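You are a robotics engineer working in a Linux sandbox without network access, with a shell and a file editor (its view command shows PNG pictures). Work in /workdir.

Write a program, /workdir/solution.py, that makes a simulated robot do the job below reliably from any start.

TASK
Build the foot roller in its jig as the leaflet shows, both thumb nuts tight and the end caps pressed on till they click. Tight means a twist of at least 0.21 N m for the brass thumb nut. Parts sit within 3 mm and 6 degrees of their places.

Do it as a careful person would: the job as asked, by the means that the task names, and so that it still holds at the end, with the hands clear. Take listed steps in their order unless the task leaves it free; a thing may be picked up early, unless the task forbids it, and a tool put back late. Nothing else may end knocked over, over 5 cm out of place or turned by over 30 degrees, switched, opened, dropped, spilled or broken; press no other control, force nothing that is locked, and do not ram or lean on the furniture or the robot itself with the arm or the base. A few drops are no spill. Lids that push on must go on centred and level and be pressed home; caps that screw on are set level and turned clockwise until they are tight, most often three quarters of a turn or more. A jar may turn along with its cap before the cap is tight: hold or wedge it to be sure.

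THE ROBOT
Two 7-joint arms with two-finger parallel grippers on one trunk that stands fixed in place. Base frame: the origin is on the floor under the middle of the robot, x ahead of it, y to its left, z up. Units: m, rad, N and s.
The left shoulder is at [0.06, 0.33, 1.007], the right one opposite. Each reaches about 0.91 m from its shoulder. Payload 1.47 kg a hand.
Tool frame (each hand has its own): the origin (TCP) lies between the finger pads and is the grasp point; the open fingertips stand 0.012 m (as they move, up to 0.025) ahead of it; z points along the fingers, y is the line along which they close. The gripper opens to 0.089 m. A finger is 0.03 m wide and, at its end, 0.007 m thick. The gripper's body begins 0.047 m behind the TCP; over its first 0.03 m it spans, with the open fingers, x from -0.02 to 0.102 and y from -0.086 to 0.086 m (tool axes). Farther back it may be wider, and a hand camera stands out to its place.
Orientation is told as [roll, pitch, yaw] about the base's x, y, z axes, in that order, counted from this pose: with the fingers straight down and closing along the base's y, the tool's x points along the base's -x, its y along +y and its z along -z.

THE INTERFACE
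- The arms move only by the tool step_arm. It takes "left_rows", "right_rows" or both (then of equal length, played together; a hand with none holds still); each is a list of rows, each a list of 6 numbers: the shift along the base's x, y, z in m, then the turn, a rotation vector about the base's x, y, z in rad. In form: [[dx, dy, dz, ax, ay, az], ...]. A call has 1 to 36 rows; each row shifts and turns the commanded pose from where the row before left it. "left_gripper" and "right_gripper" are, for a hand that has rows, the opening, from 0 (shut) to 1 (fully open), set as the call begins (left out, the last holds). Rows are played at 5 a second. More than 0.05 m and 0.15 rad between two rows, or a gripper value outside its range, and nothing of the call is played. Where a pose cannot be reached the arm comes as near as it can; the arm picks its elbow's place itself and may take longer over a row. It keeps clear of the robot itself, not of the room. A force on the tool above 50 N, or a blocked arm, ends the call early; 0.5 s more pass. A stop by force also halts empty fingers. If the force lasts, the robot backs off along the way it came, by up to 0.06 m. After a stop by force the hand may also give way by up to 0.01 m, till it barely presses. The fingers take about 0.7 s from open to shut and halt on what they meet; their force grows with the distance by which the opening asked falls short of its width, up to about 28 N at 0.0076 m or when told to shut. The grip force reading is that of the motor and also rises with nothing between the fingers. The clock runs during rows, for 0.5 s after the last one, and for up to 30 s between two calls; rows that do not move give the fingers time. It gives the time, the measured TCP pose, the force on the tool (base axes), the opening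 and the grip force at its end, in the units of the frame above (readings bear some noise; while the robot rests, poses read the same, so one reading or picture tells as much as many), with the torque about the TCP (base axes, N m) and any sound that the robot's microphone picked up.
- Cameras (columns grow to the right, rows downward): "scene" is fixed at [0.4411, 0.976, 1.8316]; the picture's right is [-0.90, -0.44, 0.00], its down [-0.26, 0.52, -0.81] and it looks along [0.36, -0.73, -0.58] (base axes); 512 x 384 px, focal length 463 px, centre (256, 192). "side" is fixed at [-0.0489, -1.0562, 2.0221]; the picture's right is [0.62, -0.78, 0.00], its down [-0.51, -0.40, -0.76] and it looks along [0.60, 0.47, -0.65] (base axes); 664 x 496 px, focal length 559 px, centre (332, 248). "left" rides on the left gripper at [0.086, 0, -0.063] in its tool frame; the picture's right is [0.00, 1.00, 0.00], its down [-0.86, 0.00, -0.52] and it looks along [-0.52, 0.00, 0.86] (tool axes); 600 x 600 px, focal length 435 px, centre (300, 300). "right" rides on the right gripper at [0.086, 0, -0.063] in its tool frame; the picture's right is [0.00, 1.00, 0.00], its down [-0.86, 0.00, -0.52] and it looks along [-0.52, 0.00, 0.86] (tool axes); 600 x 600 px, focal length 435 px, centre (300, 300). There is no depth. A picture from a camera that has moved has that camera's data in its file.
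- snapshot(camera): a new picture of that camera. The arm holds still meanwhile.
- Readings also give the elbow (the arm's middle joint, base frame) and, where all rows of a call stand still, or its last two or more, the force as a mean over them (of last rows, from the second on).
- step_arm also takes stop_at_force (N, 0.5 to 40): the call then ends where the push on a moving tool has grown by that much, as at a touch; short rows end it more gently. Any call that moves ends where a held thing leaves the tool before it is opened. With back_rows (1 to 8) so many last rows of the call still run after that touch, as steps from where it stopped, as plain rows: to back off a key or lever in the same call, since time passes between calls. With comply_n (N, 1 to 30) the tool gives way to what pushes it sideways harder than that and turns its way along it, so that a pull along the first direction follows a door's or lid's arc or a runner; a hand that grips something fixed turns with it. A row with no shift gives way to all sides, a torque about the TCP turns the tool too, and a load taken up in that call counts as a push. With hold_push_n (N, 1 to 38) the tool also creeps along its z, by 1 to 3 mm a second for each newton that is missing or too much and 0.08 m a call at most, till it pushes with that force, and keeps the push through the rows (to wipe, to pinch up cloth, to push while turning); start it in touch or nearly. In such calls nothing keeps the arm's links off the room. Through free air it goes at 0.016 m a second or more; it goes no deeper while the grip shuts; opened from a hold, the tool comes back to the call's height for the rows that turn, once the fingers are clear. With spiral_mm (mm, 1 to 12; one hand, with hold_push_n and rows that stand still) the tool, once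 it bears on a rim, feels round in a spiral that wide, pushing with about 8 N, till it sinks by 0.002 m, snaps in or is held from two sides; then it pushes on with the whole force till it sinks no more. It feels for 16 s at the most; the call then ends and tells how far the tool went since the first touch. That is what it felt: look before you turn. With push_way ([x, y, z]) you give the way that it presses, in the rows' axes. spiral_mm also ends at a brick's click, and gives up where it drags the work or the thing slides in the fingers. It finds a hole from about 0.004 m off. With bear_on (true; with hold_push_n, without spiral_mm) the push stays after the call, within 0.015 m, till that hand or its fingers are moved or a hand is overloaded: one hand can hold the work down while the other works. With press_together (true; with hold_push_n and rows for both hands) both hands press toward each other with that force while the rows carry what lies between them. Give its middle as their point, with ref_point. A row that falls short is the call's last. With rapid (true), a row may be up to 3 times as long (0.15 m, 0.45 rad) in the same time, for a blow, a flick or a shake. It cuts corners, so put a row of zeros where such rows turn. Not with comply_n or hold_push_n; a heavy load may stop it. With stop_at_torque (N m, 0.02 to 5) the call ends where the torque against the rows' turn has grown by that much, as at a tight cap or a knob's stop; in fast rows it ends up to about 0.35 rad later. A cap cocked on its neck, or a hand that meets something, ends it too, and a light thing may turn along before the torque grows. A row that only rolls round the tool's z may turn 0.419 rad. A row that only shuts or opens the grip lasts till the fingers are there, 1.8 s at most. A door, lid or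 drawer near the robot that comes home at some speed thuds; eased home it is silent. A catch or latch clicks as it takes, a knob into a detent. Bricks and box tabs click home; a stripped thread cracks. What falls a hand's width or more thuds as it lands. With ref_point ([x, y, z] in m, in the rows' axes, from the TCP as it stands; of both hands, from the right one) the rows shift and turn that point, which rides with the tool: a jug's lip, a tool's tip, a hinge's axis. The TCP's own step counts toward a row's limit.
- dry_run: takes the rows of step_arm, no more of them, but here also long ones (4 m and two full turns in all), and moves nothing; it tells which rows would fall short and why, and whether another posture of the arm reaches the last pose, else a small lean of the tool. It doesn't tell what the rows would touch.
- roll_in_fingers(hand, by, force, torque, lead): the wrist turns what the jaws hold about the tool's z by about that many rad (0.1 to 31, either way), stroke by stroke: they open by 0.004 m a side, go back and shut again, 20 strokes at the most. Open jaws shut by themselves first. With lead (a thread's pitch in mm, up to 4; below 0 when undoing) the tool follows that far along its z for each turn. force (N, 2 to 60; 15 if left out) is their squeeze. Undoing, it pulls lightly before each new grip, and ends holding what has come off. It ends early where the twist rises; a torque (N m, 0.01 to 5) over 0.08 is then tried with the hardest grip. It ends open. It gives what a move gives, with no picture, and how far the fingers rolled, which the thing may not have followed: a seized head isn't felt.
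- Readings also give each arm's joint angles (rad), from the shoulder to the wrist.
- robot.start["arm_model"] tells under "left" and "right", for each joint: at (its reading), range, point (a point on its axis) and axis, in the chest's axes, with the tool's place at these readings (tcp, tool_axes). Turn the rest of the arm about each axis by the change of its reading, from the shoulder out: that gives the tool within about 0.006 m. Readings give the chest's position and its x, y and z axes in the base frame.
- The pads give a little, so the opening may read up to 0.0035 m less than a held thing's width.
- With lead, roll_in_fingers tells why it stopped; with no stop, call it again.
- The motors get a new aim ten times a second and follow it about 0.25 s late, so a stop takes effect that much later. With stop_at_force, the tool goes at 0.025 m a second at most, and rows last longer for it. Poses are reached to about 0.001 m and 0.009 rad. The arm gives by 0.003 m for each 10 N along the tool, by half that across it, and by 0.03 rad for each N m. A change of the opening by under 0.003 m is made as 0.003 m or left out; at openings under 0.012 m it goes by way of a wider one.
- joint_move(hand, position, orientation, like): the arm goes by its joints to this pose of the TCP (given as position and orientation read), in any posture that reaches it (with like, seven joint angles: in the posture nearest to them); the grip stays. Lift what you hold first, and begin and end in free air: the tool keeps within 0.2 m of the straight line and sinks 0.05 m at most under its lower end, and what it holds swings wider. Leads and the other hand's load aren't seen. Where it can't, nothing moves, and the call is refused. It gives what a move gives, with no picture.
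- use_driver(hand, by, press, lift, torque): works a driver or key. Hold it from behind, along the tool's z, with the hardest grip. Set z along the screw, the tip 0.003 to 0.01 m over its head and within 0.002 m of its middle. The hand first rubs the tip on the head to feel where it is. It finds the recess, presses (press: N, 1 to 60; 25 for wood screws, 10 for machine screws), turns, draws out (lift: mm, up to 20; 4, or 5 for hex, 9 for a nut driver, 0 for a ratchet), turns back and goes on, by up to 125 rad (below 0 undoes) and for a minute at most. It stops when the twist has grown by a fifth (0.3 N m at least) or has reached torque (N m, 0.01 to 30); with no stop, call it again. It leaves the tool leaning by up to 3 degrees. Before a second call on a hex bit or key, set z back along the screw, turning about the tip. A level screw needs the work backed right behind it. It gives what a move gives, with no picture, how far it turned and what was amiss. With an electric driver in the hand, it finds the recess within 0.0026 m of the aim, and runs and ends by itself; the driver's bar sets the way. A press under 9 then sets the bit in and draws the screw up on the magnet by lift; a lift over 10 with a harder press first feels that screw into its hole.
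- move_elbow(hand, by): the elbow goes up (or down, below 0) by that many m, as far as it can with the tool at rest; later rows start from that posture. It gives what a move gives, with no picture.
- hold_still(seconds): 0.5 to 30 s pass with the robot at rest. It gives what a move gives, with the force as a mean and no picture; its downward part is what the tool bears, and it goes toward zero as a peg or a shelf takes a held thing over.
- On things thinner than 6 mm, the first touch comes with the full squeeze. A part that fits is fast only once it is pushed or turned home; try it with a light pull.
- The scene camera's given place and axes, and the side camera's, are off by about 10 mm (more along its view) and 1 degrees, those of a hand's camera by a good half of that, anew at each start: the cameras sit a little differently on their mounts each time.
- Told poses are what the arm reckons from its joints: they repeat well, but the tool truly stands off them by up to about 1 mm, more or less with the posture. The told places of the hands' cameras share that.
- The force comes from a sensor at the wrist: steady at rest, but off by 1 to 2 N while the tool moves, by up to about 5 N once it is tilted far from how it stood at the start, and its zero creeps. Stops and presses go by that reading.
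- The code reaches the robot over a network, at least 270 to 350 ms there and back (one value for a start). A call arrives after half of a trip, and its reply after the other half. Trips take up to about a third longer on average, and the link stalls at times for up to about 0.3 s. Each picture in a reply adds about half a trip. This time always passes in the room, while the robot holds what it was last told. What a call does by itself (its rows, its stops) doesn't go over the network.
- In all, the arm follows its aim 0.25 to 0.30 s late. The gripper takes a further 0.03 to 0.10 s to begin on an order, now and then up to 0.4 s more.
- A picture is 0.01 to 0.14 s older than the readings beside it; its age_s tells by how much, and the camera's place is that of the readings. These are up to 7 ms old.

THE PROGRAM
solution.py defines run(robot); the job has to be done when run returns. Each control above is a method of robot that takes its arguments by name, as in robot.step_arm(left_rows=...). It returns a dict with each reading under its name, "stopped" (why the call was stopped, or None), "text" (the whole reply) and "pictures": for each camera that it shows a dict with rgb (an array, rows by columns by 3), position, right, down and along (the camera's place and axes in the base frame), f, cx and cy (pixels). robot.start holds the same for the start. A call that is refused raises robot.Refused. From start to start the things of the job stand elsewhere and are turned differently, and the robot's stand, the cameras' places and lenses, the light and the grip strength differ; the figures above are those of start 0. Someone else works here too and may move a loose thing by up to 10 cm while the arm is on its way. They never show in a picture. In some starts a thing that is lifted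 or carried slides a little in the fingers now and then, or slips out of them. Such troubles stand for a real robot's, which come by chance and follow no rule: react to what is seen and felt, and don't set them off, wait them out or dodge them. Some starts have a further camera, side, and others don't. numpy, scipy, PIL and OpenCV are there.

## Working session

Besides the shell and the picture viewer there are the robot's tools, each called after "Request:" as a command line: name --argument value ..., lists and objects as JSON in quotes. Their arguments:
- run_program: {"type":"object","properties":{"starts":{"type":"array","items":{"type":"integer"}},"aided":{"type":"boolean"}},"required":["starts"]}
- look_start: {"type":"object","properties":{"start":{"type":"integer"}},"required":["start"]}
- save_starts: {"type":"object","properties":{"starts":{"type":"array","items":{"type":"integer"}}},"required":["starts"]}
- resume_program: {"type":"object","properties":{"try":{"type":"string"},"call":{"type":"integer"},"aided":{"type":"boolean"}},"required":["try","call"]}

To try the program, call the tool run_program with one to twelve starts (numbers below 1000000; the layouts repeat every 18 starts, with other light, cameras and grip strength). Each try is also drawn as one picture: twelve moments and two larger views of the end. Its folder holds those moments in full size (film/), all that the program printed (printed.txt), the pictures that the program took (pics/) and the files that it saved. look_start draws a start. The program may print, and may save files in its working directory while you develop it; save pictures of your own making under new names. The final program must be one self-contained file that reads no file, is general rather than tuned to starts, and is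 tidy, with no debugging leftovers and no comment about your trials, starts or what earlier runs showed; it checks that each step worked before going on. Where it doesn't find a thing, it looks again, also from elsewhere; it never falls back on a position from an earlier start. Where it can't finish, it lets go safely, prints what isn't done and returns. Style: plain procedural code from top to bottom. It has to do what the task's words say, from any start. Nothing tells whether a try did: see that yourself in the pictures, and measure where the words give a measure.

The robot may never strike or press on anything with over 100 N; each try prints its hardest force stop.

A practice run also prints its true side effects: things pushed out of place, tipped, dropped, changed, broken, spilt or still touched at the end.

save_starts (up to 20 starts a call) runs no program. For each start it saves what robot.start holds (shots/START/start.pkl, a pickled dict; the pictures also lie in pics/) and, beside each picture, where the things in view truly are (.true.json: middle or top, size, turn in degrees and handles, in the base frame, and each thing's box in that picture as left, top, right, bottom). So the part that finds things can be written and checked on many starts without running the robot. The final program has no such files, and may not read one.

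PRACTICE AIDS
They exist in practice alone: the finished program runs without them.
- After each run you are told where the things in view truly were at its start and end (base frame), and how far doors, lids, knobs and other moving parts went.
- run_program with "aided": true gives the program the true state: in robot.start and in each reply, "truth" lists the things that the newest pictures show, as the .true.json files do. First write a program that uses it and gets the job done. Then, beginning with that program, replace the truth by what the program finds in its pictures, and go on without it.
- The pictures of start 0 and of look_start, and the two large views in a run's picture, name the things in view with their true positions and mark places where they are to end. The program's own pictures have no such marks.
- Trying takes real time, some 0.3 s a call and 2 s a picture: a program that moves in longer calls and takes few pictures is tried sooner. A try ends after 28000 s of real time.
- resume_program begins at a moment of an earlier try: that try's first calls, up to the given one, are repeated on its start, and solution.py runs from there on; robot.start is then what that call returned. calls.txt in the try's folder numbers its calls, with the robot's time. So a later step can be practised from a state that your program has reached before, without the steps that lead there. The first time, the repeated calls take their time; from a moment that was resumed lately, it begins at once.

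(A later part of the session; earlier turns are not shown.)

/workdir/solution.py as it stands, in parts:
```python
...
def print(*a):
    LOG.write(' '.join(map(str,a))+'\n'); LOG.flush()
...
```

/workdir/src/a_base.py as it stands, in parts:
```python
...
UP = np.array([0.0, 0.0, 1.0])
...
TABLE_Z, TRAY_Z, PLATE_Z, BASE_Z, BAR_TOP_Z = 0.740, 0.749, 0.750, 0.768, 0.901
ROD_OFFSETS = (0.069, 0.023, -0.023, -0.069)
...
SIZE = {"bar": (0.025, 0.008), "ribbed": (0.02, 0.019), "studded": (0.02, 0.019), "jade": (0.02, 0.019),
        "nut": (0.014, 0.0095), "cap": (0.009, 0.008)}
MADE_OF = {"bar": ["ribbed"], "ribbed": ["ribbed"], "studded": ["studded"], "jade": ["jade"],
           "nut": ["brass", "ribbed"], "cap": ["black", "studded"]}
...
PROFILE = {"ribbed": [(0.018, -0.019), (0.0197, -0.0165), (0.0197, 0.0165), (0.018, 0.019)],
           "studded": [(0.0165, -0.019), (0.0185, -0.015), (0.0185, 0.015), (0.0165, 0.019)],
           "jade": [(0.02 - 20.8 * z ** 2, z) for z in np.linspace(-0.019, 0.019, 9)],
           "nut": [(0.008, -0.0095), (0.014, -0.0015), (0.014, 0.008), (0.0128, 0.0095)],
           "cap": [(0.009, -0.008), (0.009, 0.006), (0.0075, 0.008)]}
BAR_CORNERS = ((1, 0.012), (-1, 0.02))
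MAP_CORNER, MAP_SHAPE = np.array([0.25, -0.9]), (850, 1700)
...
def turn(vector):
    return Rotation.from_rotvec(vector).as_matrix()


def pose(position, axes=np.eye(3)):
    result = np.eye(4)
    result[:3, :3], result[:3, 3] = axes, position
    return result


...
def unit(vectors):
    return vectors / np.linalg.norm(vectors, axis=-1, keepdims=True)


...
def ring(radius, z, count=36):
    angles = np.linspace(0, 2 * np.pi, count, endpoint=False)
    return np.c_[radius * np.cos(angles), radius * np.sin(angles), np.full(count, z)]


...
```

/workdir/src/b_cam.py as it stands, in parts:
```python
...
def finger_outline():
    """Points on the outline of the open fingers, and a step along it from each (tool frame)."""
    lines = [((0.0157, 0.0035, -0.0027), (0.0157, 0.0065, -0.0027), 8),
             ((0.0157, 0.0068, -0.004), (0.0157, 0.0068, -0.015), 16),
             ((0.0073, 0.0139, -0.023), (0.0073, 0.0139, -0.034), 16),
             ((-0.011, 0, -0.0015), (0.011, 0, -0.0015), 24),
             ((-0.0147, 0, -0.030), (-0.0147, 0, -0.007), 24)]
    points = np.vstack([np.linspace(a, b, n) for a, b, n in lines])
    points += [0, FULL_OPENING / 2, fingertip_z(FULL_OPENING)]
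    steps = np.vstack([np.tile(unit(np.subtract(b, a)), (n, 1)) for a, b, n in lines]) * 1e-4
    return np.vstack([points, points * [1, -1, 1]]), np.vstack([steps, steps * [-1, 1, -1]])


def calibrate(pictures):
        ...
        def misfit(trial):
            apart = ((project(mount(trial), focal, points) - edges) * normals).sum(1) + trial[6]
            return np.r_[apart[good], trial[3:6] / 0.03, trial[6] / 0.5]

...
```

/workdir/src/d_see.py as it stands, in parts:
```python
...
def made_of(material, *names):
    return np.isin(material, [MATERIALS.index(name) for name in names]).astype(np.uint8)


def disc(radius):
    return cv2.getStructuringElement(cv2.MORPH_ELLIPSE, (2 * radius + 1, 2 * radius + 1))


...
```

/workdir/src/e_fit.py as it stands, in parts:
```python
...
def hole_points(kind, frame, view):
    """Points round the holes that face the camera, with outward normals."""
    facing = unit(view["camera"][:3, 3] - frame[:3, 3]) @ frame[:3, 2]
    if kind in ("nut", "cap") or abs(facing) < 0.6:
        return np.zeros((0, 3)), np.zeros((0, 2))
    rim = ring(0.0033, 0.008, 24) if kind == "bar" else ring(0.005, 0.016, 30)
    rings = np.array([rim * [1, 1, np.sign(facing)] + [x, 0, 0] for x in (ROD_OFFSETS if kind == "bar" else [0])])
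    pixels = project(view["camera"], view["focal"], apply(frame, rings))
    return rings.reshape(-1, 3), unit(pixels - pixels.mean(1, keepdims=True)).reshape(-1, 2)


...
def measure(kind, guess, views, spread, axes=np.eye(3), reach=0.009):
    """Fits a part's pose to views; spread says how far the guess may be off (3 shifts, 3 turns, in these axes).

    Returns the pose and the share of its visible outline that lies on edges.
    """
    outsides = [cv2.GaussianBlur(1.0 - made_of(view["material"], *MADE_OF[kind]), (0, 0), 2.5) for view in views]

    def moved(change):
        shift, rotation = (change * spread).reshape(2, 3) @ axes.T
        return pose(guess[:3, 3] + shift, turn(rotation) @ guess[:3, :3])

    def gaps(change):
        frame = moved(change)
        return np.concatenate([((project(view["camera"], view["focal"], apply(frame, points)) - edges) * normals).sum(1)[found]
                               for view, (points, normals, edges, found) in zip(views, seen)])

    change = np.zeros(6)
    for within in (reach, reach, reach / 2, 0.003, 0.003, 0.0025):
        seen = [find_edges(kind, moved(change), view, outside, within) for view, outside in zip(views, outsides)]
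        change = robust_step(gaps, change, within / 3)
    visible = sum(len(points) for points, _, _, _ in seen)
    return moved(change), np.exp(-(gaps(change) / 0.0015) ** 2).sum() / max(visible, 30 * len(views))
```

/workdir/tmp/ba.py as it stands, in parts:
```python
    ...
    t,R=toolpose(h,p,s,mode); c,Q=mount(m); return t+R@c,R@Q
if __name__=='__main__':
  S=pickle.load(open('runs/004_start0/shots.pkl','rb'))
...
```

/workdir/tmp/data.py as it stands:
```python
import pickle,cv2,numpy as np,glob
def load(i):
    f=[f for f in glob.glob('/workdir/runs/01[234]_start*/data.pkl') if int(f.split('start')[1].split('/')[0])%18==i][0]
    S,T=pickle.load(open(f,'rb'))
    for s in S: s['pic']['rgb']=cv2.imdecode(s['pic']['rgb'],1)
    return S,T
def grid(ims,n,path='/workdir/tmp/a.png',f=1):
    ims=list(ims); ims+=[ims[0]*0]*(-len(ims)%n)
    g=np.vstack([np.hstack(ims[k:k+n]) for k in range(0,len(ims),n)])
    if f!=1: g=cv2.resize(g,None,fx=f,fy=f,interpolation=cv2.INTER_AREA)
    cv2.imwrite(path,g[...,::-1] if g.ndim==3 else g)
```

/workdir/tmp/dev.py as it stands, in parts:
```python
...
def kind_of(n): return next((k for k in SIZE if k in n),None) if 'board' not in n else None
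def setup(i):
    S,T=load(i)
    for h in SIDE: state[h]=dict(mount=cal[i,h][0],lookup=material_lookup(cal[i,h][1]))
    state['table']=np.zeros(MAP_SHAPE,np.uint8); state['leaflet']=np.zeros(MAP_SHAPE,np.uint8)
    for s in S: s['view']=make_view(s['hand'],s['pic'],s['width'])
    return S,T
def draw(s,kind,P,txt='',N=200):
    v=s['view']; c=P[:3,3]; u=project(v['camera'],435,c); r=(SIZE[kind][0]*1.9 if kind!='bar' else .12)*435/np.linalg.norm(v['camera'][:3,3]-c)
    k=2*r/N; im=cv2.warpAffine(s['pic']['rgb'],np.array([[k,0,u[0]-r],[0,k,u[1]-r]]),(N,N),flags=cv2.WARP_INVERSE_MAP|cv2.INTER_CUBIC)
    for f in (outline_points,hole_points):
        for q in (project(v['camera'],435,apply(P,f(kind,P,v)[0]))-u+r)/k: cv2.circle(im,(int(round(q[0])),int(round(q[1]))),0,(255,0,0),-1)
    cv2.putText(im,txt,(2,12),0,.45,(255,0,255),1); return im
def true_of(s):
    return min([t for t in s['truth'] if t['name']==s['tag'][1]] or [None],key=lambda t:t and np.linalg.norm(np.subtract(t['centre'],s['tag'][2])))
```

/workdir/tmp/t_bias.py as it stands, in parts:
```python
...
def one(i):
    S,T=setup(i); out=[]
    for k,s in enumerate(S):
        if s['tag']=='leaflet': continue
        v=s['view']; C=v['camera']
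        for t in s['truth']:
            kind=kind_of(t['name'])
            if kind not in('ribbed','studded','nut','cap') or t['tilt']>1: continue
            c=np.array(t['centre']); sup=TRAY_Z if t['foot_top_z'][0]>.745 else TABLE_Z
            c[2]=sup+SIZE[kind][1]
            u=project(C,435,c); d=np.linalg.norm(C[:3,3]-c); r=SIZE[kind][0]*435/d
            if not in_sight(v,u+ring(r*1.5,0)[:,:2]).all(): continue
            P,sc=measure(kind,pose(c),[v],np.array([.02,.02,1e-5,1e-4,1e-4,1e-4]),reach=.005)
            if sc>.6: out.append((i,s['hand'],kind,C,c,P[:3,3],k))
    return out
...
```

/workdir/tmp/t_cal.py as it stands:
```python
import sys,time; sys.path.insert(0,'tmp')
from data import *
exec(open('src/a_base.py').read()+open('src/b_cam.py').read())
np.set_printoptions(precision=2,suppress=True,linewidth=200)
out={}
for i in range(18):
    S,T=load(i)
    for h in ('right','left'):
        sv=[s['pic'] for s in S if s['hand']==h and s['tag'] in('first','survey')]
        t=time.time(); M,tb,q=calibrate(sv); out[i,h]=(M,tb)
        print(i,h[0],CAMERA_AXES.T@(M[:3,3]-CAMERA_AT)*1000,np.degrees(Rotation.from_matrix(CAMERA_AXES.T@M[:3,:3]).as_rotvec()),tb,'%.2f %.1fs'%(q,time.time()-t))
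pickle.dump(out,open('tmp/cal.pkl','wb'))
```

```bash
cd /workdir && sed -i 's#trial\[3:6\] / 0.03,#trial[3:6] / 0.004,#; s/0.0073, 0.0139/0.0074, 0.0140/g' src/b_cam.py && python tmp/t_cal.py >/dev/null && cd tmp && cat > t_prof.py <<'EOF'
from dev import *
from multiprocessing import Pool
cv2.setNumThreads(1)
D=[]
for i in range(18):
    S,T=setup(i)
    for k,s in enumerate(S):
        if s['tag'][0]=='low':
            t=true_of(s)
            if t['tilt']<2:
                kind=kind_of(t['name']); c=np.array(t['centre']); c[2]=(TRAY_Z if t['foot_top_z'][0]>.745 else TABLE_Z)+SIZE[kind][1]
                D.append((kind,c,s['view'],S[k-1]['view']))
    del S
src=open('../src/e_fit.py').read()
def ev(a):
    ch,prof=a; g=dict(globals()); s=src; g['PROFILE']={**PROFILE,**prof}
    for x,y in ch: assert x in s; s=s.replace(x,y)
    exec(s,g); out=str(ch)+'\n'
    for kind in (prof or PROFILE):
        R=[]
        for q,c,l,h in D:
            if q!=kind: continue
            P,sc=g['measure'](kind,pose(c+[.002,-.001,0]),[l],np.array([.02,.02,.01,.3,.3,.3]),reach=.006)
            to=unit((l['camera'][:3,3]-c)*[1,1,0]); R.append([(P[2,3]-c[2])*1000,P[:3,2]@to,P[:3,2]@np.cross(UP,to),sc])
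        R=np.array(R); out+=f'   {kind} {R.mean(0)} sd {R.std(0)} min {R[:,3].min():.2f}\n'
    return out
if __name__=='__main__':
  exec(open('variants.py').read())
  for r in Pool(2).map(ev,V): print(r,end='')
EOF
cat > variants.py <<'EOF'
A=lambda p:('rise * contrast *',f'rise * contrast ** {p} *'); B=lambda s:('(0, 0), 2.5)',f'(0, 0), {s})')
V=[([A(p),B(s)],{}) for p,s in((0,1),(1,2.5),(1,1),(.5,1),(.5,2))]
EOF
OMP_NUM_THREADS=1 python t_prof.py
```

```text
[('rise * contrast *', 'rise * contrast ** 0 *'), ('(0, 0), 2.5)', '(0, 0), 1)')]
   ribbed [ 0.519 -0.026  0.003  0.955] sd [0.662 0.05  0.009 0.027] min 0.88
   studded [-0.107  0.145 -0.016  0.696] sd [3.291 0.178 0.062 0.092] min 0.41
   jade [-7.298  0.061  0.011  0.9  ] sd [3.013 0.106 0.02  0.032] min 0.81
   nut [-1.094  0.054  0.031  0.976] sd [0.867 0.101 0.046 0.042] min 0.81
   cap [-13.535   0.066  -0.014   0.985] sd [4.586 0.064 0.046 0.021] min 0.90
[('rise * contrast *', 'rise * contrast ** 1 *'), ('(0, 0), 2.5)', '(0, 0), 2.5)')]
   ribbed [ 0.716 -0.012  0.006  0.958] sd [0.489 0.019 0.015 0.007] min 0.94
   studded [ 0.874  0.166 -0.025  0.681] sd [3.828 0.181 0.057 0.08 ] min 0.50
   jade [-4.062  0.041  0.006  0.903] sd [1.998 0.088 0.015 0.041] min 0.81
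   nut [-5.34   0.012 -0.006  0.952] sd [1.885 0.119 0.145 0.067] min 0.69
   cap [-6.167  0.047 -0.001  0.998] sd [1.014 0.028 0.005 0.004] min 0.98
[('rise * contrast *', 'rise * contrast ** 1 *'), ('(0, 0), 2.5)', '(0, 0), 1)')]
   ribbed [ 0.686 -0.011  0.007  0.958] sd [0.501 0.018 0.014 0.009] min 0.93
   studded [ 0.66   0.17  -0.034  0.667] sd [3.848 0.191 0.061 0.083] min 0.47
   jade [-5.518  0.039  0.007  0.889] sd [2.472 0.085 0.02  0.036] min 0.80
   nut [-3.293  0.027 -0.002  0.986] sd [1.53  0.069 0.042 0.008] min 0.96
   cap [-8.955 -0.    -0.008  0.956] sd [3.688 0.193 0.023 0.164] min 0.28
[('rise * contrast *', 'rise * contrast ** 0.5 *'), ('(0, 0), 2.5)', '(0, 0), 1)')]
   ribbed [ 0.64  -0.017  0.006  0.959] sd [0.523 0.03  0.012 0.011] min 0.92
   studded [ 0.333  0.172 -0.026  0.661] sd [3.896 0.182 0.062 0.1  ] min 0.35
   jade [-6.349  0.071  0.012  0.896] sd [2.835 0.103 0.019 0.033] min 0.81
   nut [-2.339  0.042  0.011  0.989] sd [0.913 0.05  0.03  0.005] min 0.97
   cap [-10.726   0.049  -0.009   0.992] sd [5.066 0.027 0.026 0.008] min 0.97
[('rise * contrast *', 'rise * contrast ** 0.5 *'), ('(0, 0), 2.5)', '(0, 0), 2)')]
   ribbed [ 0.65  -0.018  0.005  0.959] sd [0.487 0.033 0.011 0.014] min 0.91
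   studded [ 0.227  0.175 -0.026  0.685] sd [3.865 0.184 0.056 0.093] min 0.47
   jade [-5.538  0.072  0.012  0.901] sd [2.564 0.103 0.018 0.037] min 0.81
   nut [-3.482  0.038 -0.032  0.974] sd [1.275 0.039 0.085 0.056] min 0.74
   cap [-9.533  0.054 -0.004  0.974] sd [6.263 0.038 0.013 0.098] min 0.57
```

```bash
cd /workdir/tmp && cat > t2.py <<'EOF'
from data import *
ims=[]
for f in ('005_start0','006_start4','007_start5'):
    S=pickle.load(open(f'../runs/{f}/shots.pkl','rb'))
    print(f,len(S),[(k,s[2]['tag'],round(s[2][s[0]+'_width'],3)) for k,s in enumerate(S)])
    if f!='005_start0': ims+=[s[1]['rgb'] for s in S if s[2]['tag']!='hover']
grid(ims[:20],5,f=.62)
EOF
python t2.py
```

```text
005_start0 16 [(0, 'hover', 0.056), (1, 'held', 0.04), (2, 'in', 0.04), (3, 'released', 0.047), (4, 'hover', 0.056), (5, 'held', 0.04), (6, 'in', 0.04), (7, 'released', 0.046), (8, 'hover', 0.056), (9, 'held', 0.04), (10, 'in', 0.04), (11, 'released', 0.048), (12, 'hover', 0.056), (13, 'held', 0.04), (14, 'in', 0.04), (15, 'released', 0.047)]
006_start4 16 [(0, 'hover', 0.068), (1, 'bar', 0.05), (2, 'in', 0.05), (3, 'released', 0.061), (4, 'hover', 0.043), (5, 'nut', 0.028), (6, 'nut', 0.028), (7, 'nut', 0.042), (8, 'nut', 0.042), (9, 'nut', 0.042), (10, 'nut', 0.042), (11, 'hover', 0.034), (12, 'cap', 0.0), (13, 'cap', 0.0), (14, 'cap', 0.03), (15, 'side', 0.03)]
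007_start5 24 [(0, 'hover', 0.066), (1, 'bar', 0.05), (2, 'in', 0.05), (3, 'hover', 0.043), (4, 'nut', 0.028), (5, 'nut', 0.028), (6, 'nut', 0.028), (7, 'nut', 0.028), (8, 'nut', 0.028), (9, 'nut', 0.028), (10, 'nut', 0.028), (11, 'nut', 0.026), (12, 'nut', 0.027), (13, 'hover', 0.034), (14, 'cap', 0.018), (15, 'cap', 0.018), (16, 'cap', 0.018), (17, 'cap', 0.018), (18, 'cap', 0.018), (19, 'cap', 0.018), (20, 'cap', 0.018), (21, 'cap', 0.018), (22, 'cap', 0.03), (23, 'side', 0.03)]
```

View /workdir/tmp/a.png

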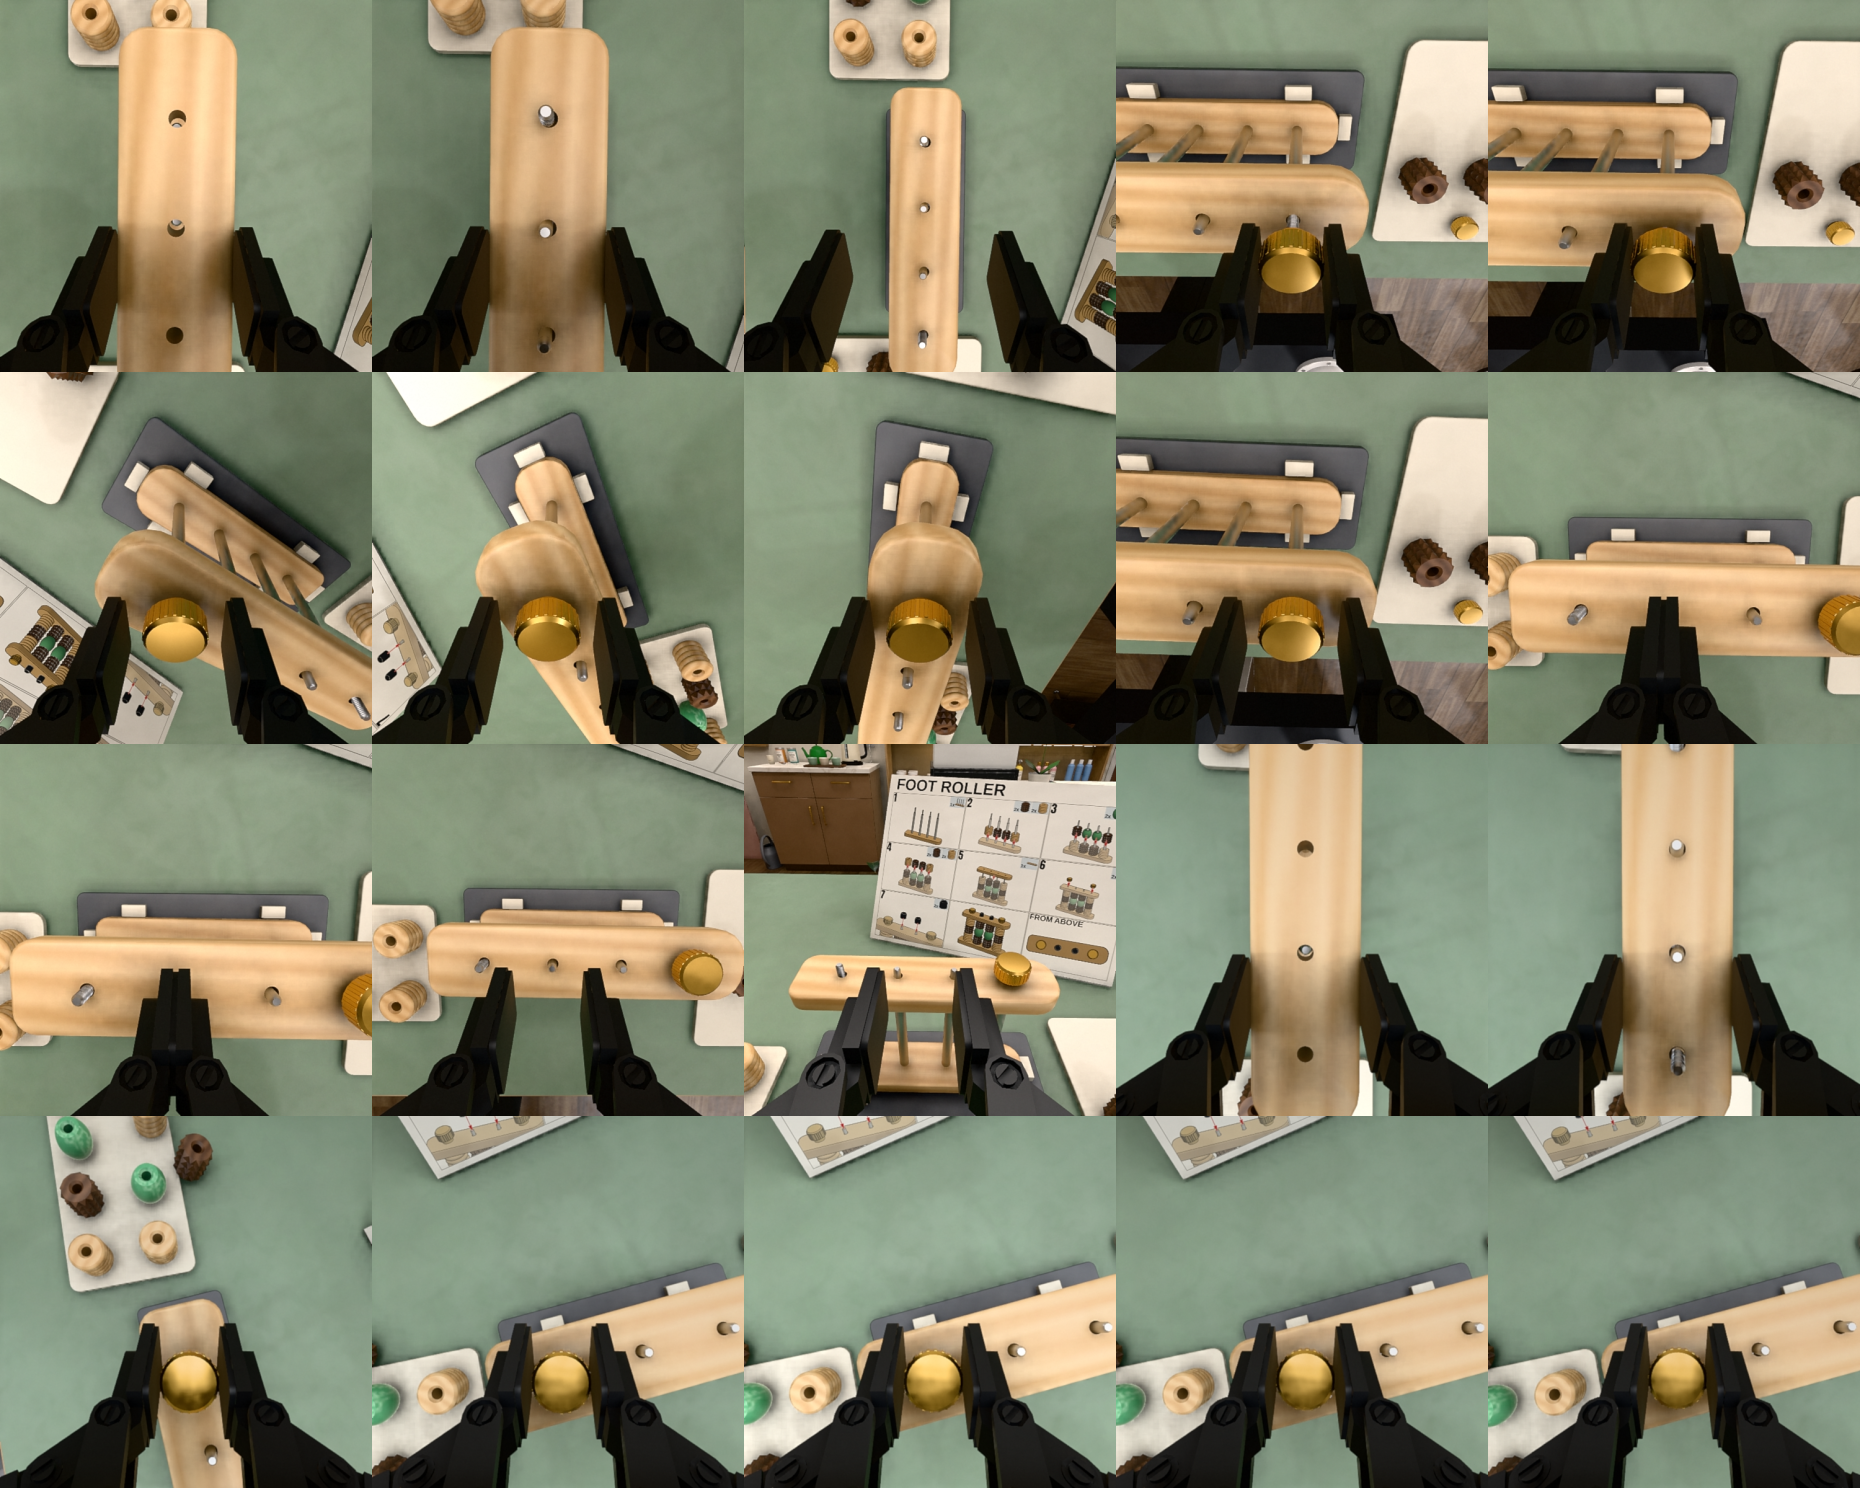

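```bash
cd /workdir && python - <<'EOF'
s=open('/workdir/src/e_fit.py').read()
s=s.replace('''if kind in ("nut", "cap") or abs(facing) < 0.6:''','''if kind not in HOLE or abs(facing) < 0.6:''')
s=s.replace('''rim = ring(0.0033, 0.008, 24) if kind == "bar" else ring(0.005, 0.016, 30)
    rings = np.array([rim * [1, 1, np.sign(facing)] + [x, 0, 0] for x in (ROD_OFFSETS if kind == "bar" else [0])])''','''rim = ring(*HOLE[kind]) * [1, 1, np.sign(facing)]
    rings = np.array([rim + [x, 0, 0] for x in (ROD_OFFSETS if kind == "bar" else [0])])''')
s=s.replace('''    outsides = [cv2.GaussianBlur(1.0 - made_of(view["material"], *MADE_OF[kind]), (0, 0), 2.5) for view in views]''','''    blur = 1.0 if kind == "nut" else 2.5
    outsides = [cv2.GaussianBlur(1.0 - made_of(view["material"], *MADE_OF[kind]), (0, 0), blur) for view in views]''')
open('/workdir/src/e_fit.py','w').write(s)
s=open('/workdir/src/a_base.py').read()
s=s.replace('BAR_CORNERS =','HOLE = {"ribbed": (0.005, 0.016), "studded": (0.008, 0.019), "jade": (0.005, 0.016), "bar": (0.0035, 0.008)}\nBAR_CORNERS =')
open('/workdir/src/a_base.py','w').write(s)
EOF
cd tmp; sed -i "s/g\['PROFILE'\]={\*\*PROFILE,\*\*prof}/g['PROFILE']={**PROFILE,**prof}/" t_prof.py; cat > variants.py <<'EOF'
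CL=lambda r:('1.0 - made_of(view["material"], *MADE_OF[kind])',f'1.0 - cv2.morphologyEx(made_of(view["material"], *MADE_OF[kind]),cv2.MORPH_CLOSE,disc({r}))')
st=lambda a,b:{'studded':[(a,-.019),(b,-.015),(b,.015),(a,.019)]}
jd=lambda a,k:{'jade':[(a-k*z**2,z) for z in np.linspace(-.019,.019,9)]}
V=[([],st(.0165,.0185)),([],st(.0165,.018)),([],st(.017,.019)),([CL(15)],st(.0165,.019)),([],jd(.0195,20.8)),([],jd(.0195,18)),([],jd(.0193,16)),
([],{'nut':[(0.008, -0.0095), (0.0137, -0.0015), (0.0137, 0.008), (0.0125, 0.0095)],'cap':[(0.0086, -0.008), (0.0086, 0.0065), (0.0075, 0.008)]}),
([],{'nut':[(0.008, -0.0095), (0.0137, -0.0025), (0.0137, 0.008), (0.0125, 0.0095)],'cap':[(0.0087, -0.008), (0.0087, 0.005), (0.007, 0.008)]})]
EOF
OMP_NUM_THREADS=1 python t_prof.py | grep -v '^\['
```

```text
   studded [ 0.097  0.    -0.026  0.739] sd [2.283 0.025 0.037 0.069] min 0.52
   studded [ 2.968  0.002 -0.012  0.744] sd [2.059 0.036 0.037 0.056] min 0.51
   studded [-3.034 -0.003 -0.029  0.736] sd [2.839 0.03  0.041 0.062] min 0.55
   studded [-2.322 -0.008 -0.019  0.745] sd [1.792 0.022 0.028 0.057] min 0.63
   jade [-0.108  0.055  0.006  0.912] sd [1.887 0.1   0.013 0.054] min 0.80
   jade [-0.716  0.048  0.008  0.91 ] sd [1.809 0.098 0.014 0.051] min 0.80
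   jade [0.358 0.02  0.002 0.91 ] sd [1.634 0.074 0.02  0.057] min 0.79
   nut [0.239 0.046 0.    0.988] sd [1.224 0.044 0.041 0.005] min 0.97
   cap [0.75  0.049 0.003 0.999] sd [0.923 0.029 0.013 0.001] min 1.00
   nut [ 0.207  0.055 -0.016  0.984] sd [1.061 0.039 0.05  0.017] min 0.93
   cap [ 0.301  0.046 -0.001  0.999] sd [0.971 0.037 0.01  0.001] min 1.00
```

```bash
cd /workdir && python - <<'EOF'
s=open('/workdir/src/a_base.py').read()
s=s.replace('0.02 - 20.8 * z','0.0194 - 17 * z').replace('(0.014, -0.0015), (0.014, 0.008), (0.0128, 0.0095)','(0.0137, -0.002), (0.0137, 0.008), (0.0125, 0.0095)').replace('(0.009, -0.008), (0.009, 0.006), (0.0075, 0.008)','(0.0087, -0.008), (0.0087, 0.005), (0.007, 0.008)')
open('/workdir/src/a_base.py','w').write(s)
EOF
cd tmp; cat > t_ly.py <<'EOF'
from dev import *
ims=[]
for i in (3,8,10,14,16,17,5,11):
    S,T=setup(i)
    for k,s in enumerate(S):
        if s['tag'][0]!='high': continue
        t=true_of(s)
        if t is None or t['tilt']<2: continue
        kind=kind_of(t['name']); c=np.array(t['centre'])
        vs=[s]+[q for q in S[k+1:k+3] if q['tag'][0]=='oblique']
        for name,V in (('all',vs),('2',vs[:2])):
          R=[]
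          for h,tl in [(0,0)]+[(a,np.pi/2) for a in np.arange(0,np.pi,np.pi/6)]:
            P,sc=measure(kind,pose(c+[.002,-.002,.004],turn(UP*h)@turn([0,tl,0])),[q['view'] for q in V],np.array([.02,.02,.01,.3,.3,.3]))
            R.append((sc,P))
          f=lambda P:'(%.0f,%.0f)'%(np.degrees(np.arccos(abs(P[2,2]))),np.degrees(np.arctan2(P[1,2],P[0,2]))%180)
          sc,P=max(R,key=lambda r:r[0])
          print(i,kind,name,len(V),t['tilt'],(P[:3,3]-c)*1000,' '.join('%.2f%s'%(a,f(b)) for a,b in R))
          if name=='all': ims+=[draw(q,kind,P,N=180) for q in (vs+[vs[0]])[:3]]
grid(ims,9)
EOF
python t_ly.py
```

```text
3 jade all 3 83 [ 0.549 -1.322 -2.057] 0.59(41,42) 0.81(88,4) 0.69(89,4) 0.60(75,55) 0.27(87,96) 0.48(86,120) 0.76(88,3)
3 jade 2 2 83 [ 0.519 -1.578 -1.266] 0.58(36,52) 0.85(89,4) 0.85(86,4) 0.59(77,68) 0.34(89,109) 0.49(88,114) 0.85(86,4)
8 studded all 3 90 [ 0.616 -0.63   3.405] 0.55(15,59) 0.45(84,173) 0.39(73,39) 0.83(88,83) 0.83(88,83) 0.83(88,83) 0.48(84,173)
8 studded 2 2 90 [ 0.957 -0.377  3.555] 0.52(13,81) 0.25(86,174) 0.63(64,174) 0.85(87,84) 0.85(87,83) 0.85(87,83) 0.16(86,173)
8 studded all 3 90 [ 0.737 -0.226 -1.428] 0.40(17,110) 0.79(90,169) 0.78(90,170) 0.43(86,79) 0.18(88,78) 0.45(66,152) 0.77(90,169)
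8 studded 2 2 90 [ 0.719 -0.818  0.211] 0.47(20,93) 0.78(90,168) 0.79(90,168) 0.30(84,78) 0.32(88,77) 0.40(85,132) 0.79(90,168)
10 jade all 3 97 [-0.909 -0.757 -0.562] 0.70(48,158) 0.82(87,173) 0.87(87,174) 0.57(83,53) 0.52(88,104) 0.49(78,124) 0.87(87,173)
10 jade 2 2 97 [-0.746 -1.025  0.5  ] 0.73(48,157) 0.92(87,173) 0.88(86,173) 0.54(84,60) 0.45(82,100) 0.61(87,110) 0.93(87,173)
14 studded all 3 90 [-0.755 -0.232  0.307] 0.56(18,108) 0.42(89,9) 0.50(88,8) 0.88(90,97) 0.88(90,97) 0.85(90,97) 0.15(87,176)
14 studded 2 2 90 [-0.27  -0.203  0.632] 0.53(15,117) 0.65(89,7) 0.26(76,37) 0.88(90,97) 0.88(90,97) 0.89(90,97) 0.60(87,5)
14 ribbed all 3 20 [-0.011 -0.76  -1.535] 0.89(21,180) 0.45(72,2) 0.42(86,26) 0.56(84,77) 0.60(89,89) 0.59(88,99) 0.52(75,166)
14 ribbed 2 2 20 [-0.049 -1.215  0.322] 0.93(20,179) 0.53(72,2) 0.17(71,16) 0.49(83,73) 0.51(89,94) 0.49(88,105) 0.11(89,148)
16 studded all 3 90 [-1.756 -0.308 -1.189] 0.51(16,143) 0.76(89,175) 0.76(89,175) 0.48(87,82) 0.53(85,85) 0.39(85,130) 0.75(89,175)
16 studded 2 2 90 [-1.764 -1.138  0.238] 0.38(23,124) 0.63(90,175) 0.81(87,174) 0.49(89,85) 0.23(89,85) 0.49(88,86) 0.77(90,175)
17 studded all 2 90 [ 0.76   0.685 -0.496] 0.60(12,112) 0.50(67,0) 0.43(74,42) 0.85(88,89) 0.84(87,88) 0.85(88,89) 0.59(89,178)
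17 studded 2 2 90 [ 0.76   0.685 -0.496] 0.60(12,112) 0.50(67,0) 0.43(74,42) 0.85(88,89) 0.84(87,88) 0.85(88,89) 0.59(89,178)
5 studded all 3 18 [-0.21  -0.856 -4.423] 0.71(19,172) 0.39(87,1) 0.53(82,26) 0.48(84,39) 0.49(85,113) 0.45(83,131) 0.53(87,147)
5 studded 2 2 18 [ 0.384 -1.613  1.091] 0.83(19,179) 0.47(87,22) 0.65(86,24) 0.64(87,28) 0.48(85,112) 0.39(85,113) 0.16(88,161)
11 ribbed all 3 17 [ 0.15  -2.722  1.288] 0.83(17,2) 0.50(83,17) 0.49(82,25) 0.45(80,50) 0.15(84,113) 0.48(82,127) 0.50(80,142)
11 ribbed 2 2 17 [ 0.605 -2.465  0.888] 0.97(17,0) 0.60(83,18) 0.60(83,21) 0.46(88,32) 0.34(86,103) 0.25(86,122) 0.44(79,161)
```

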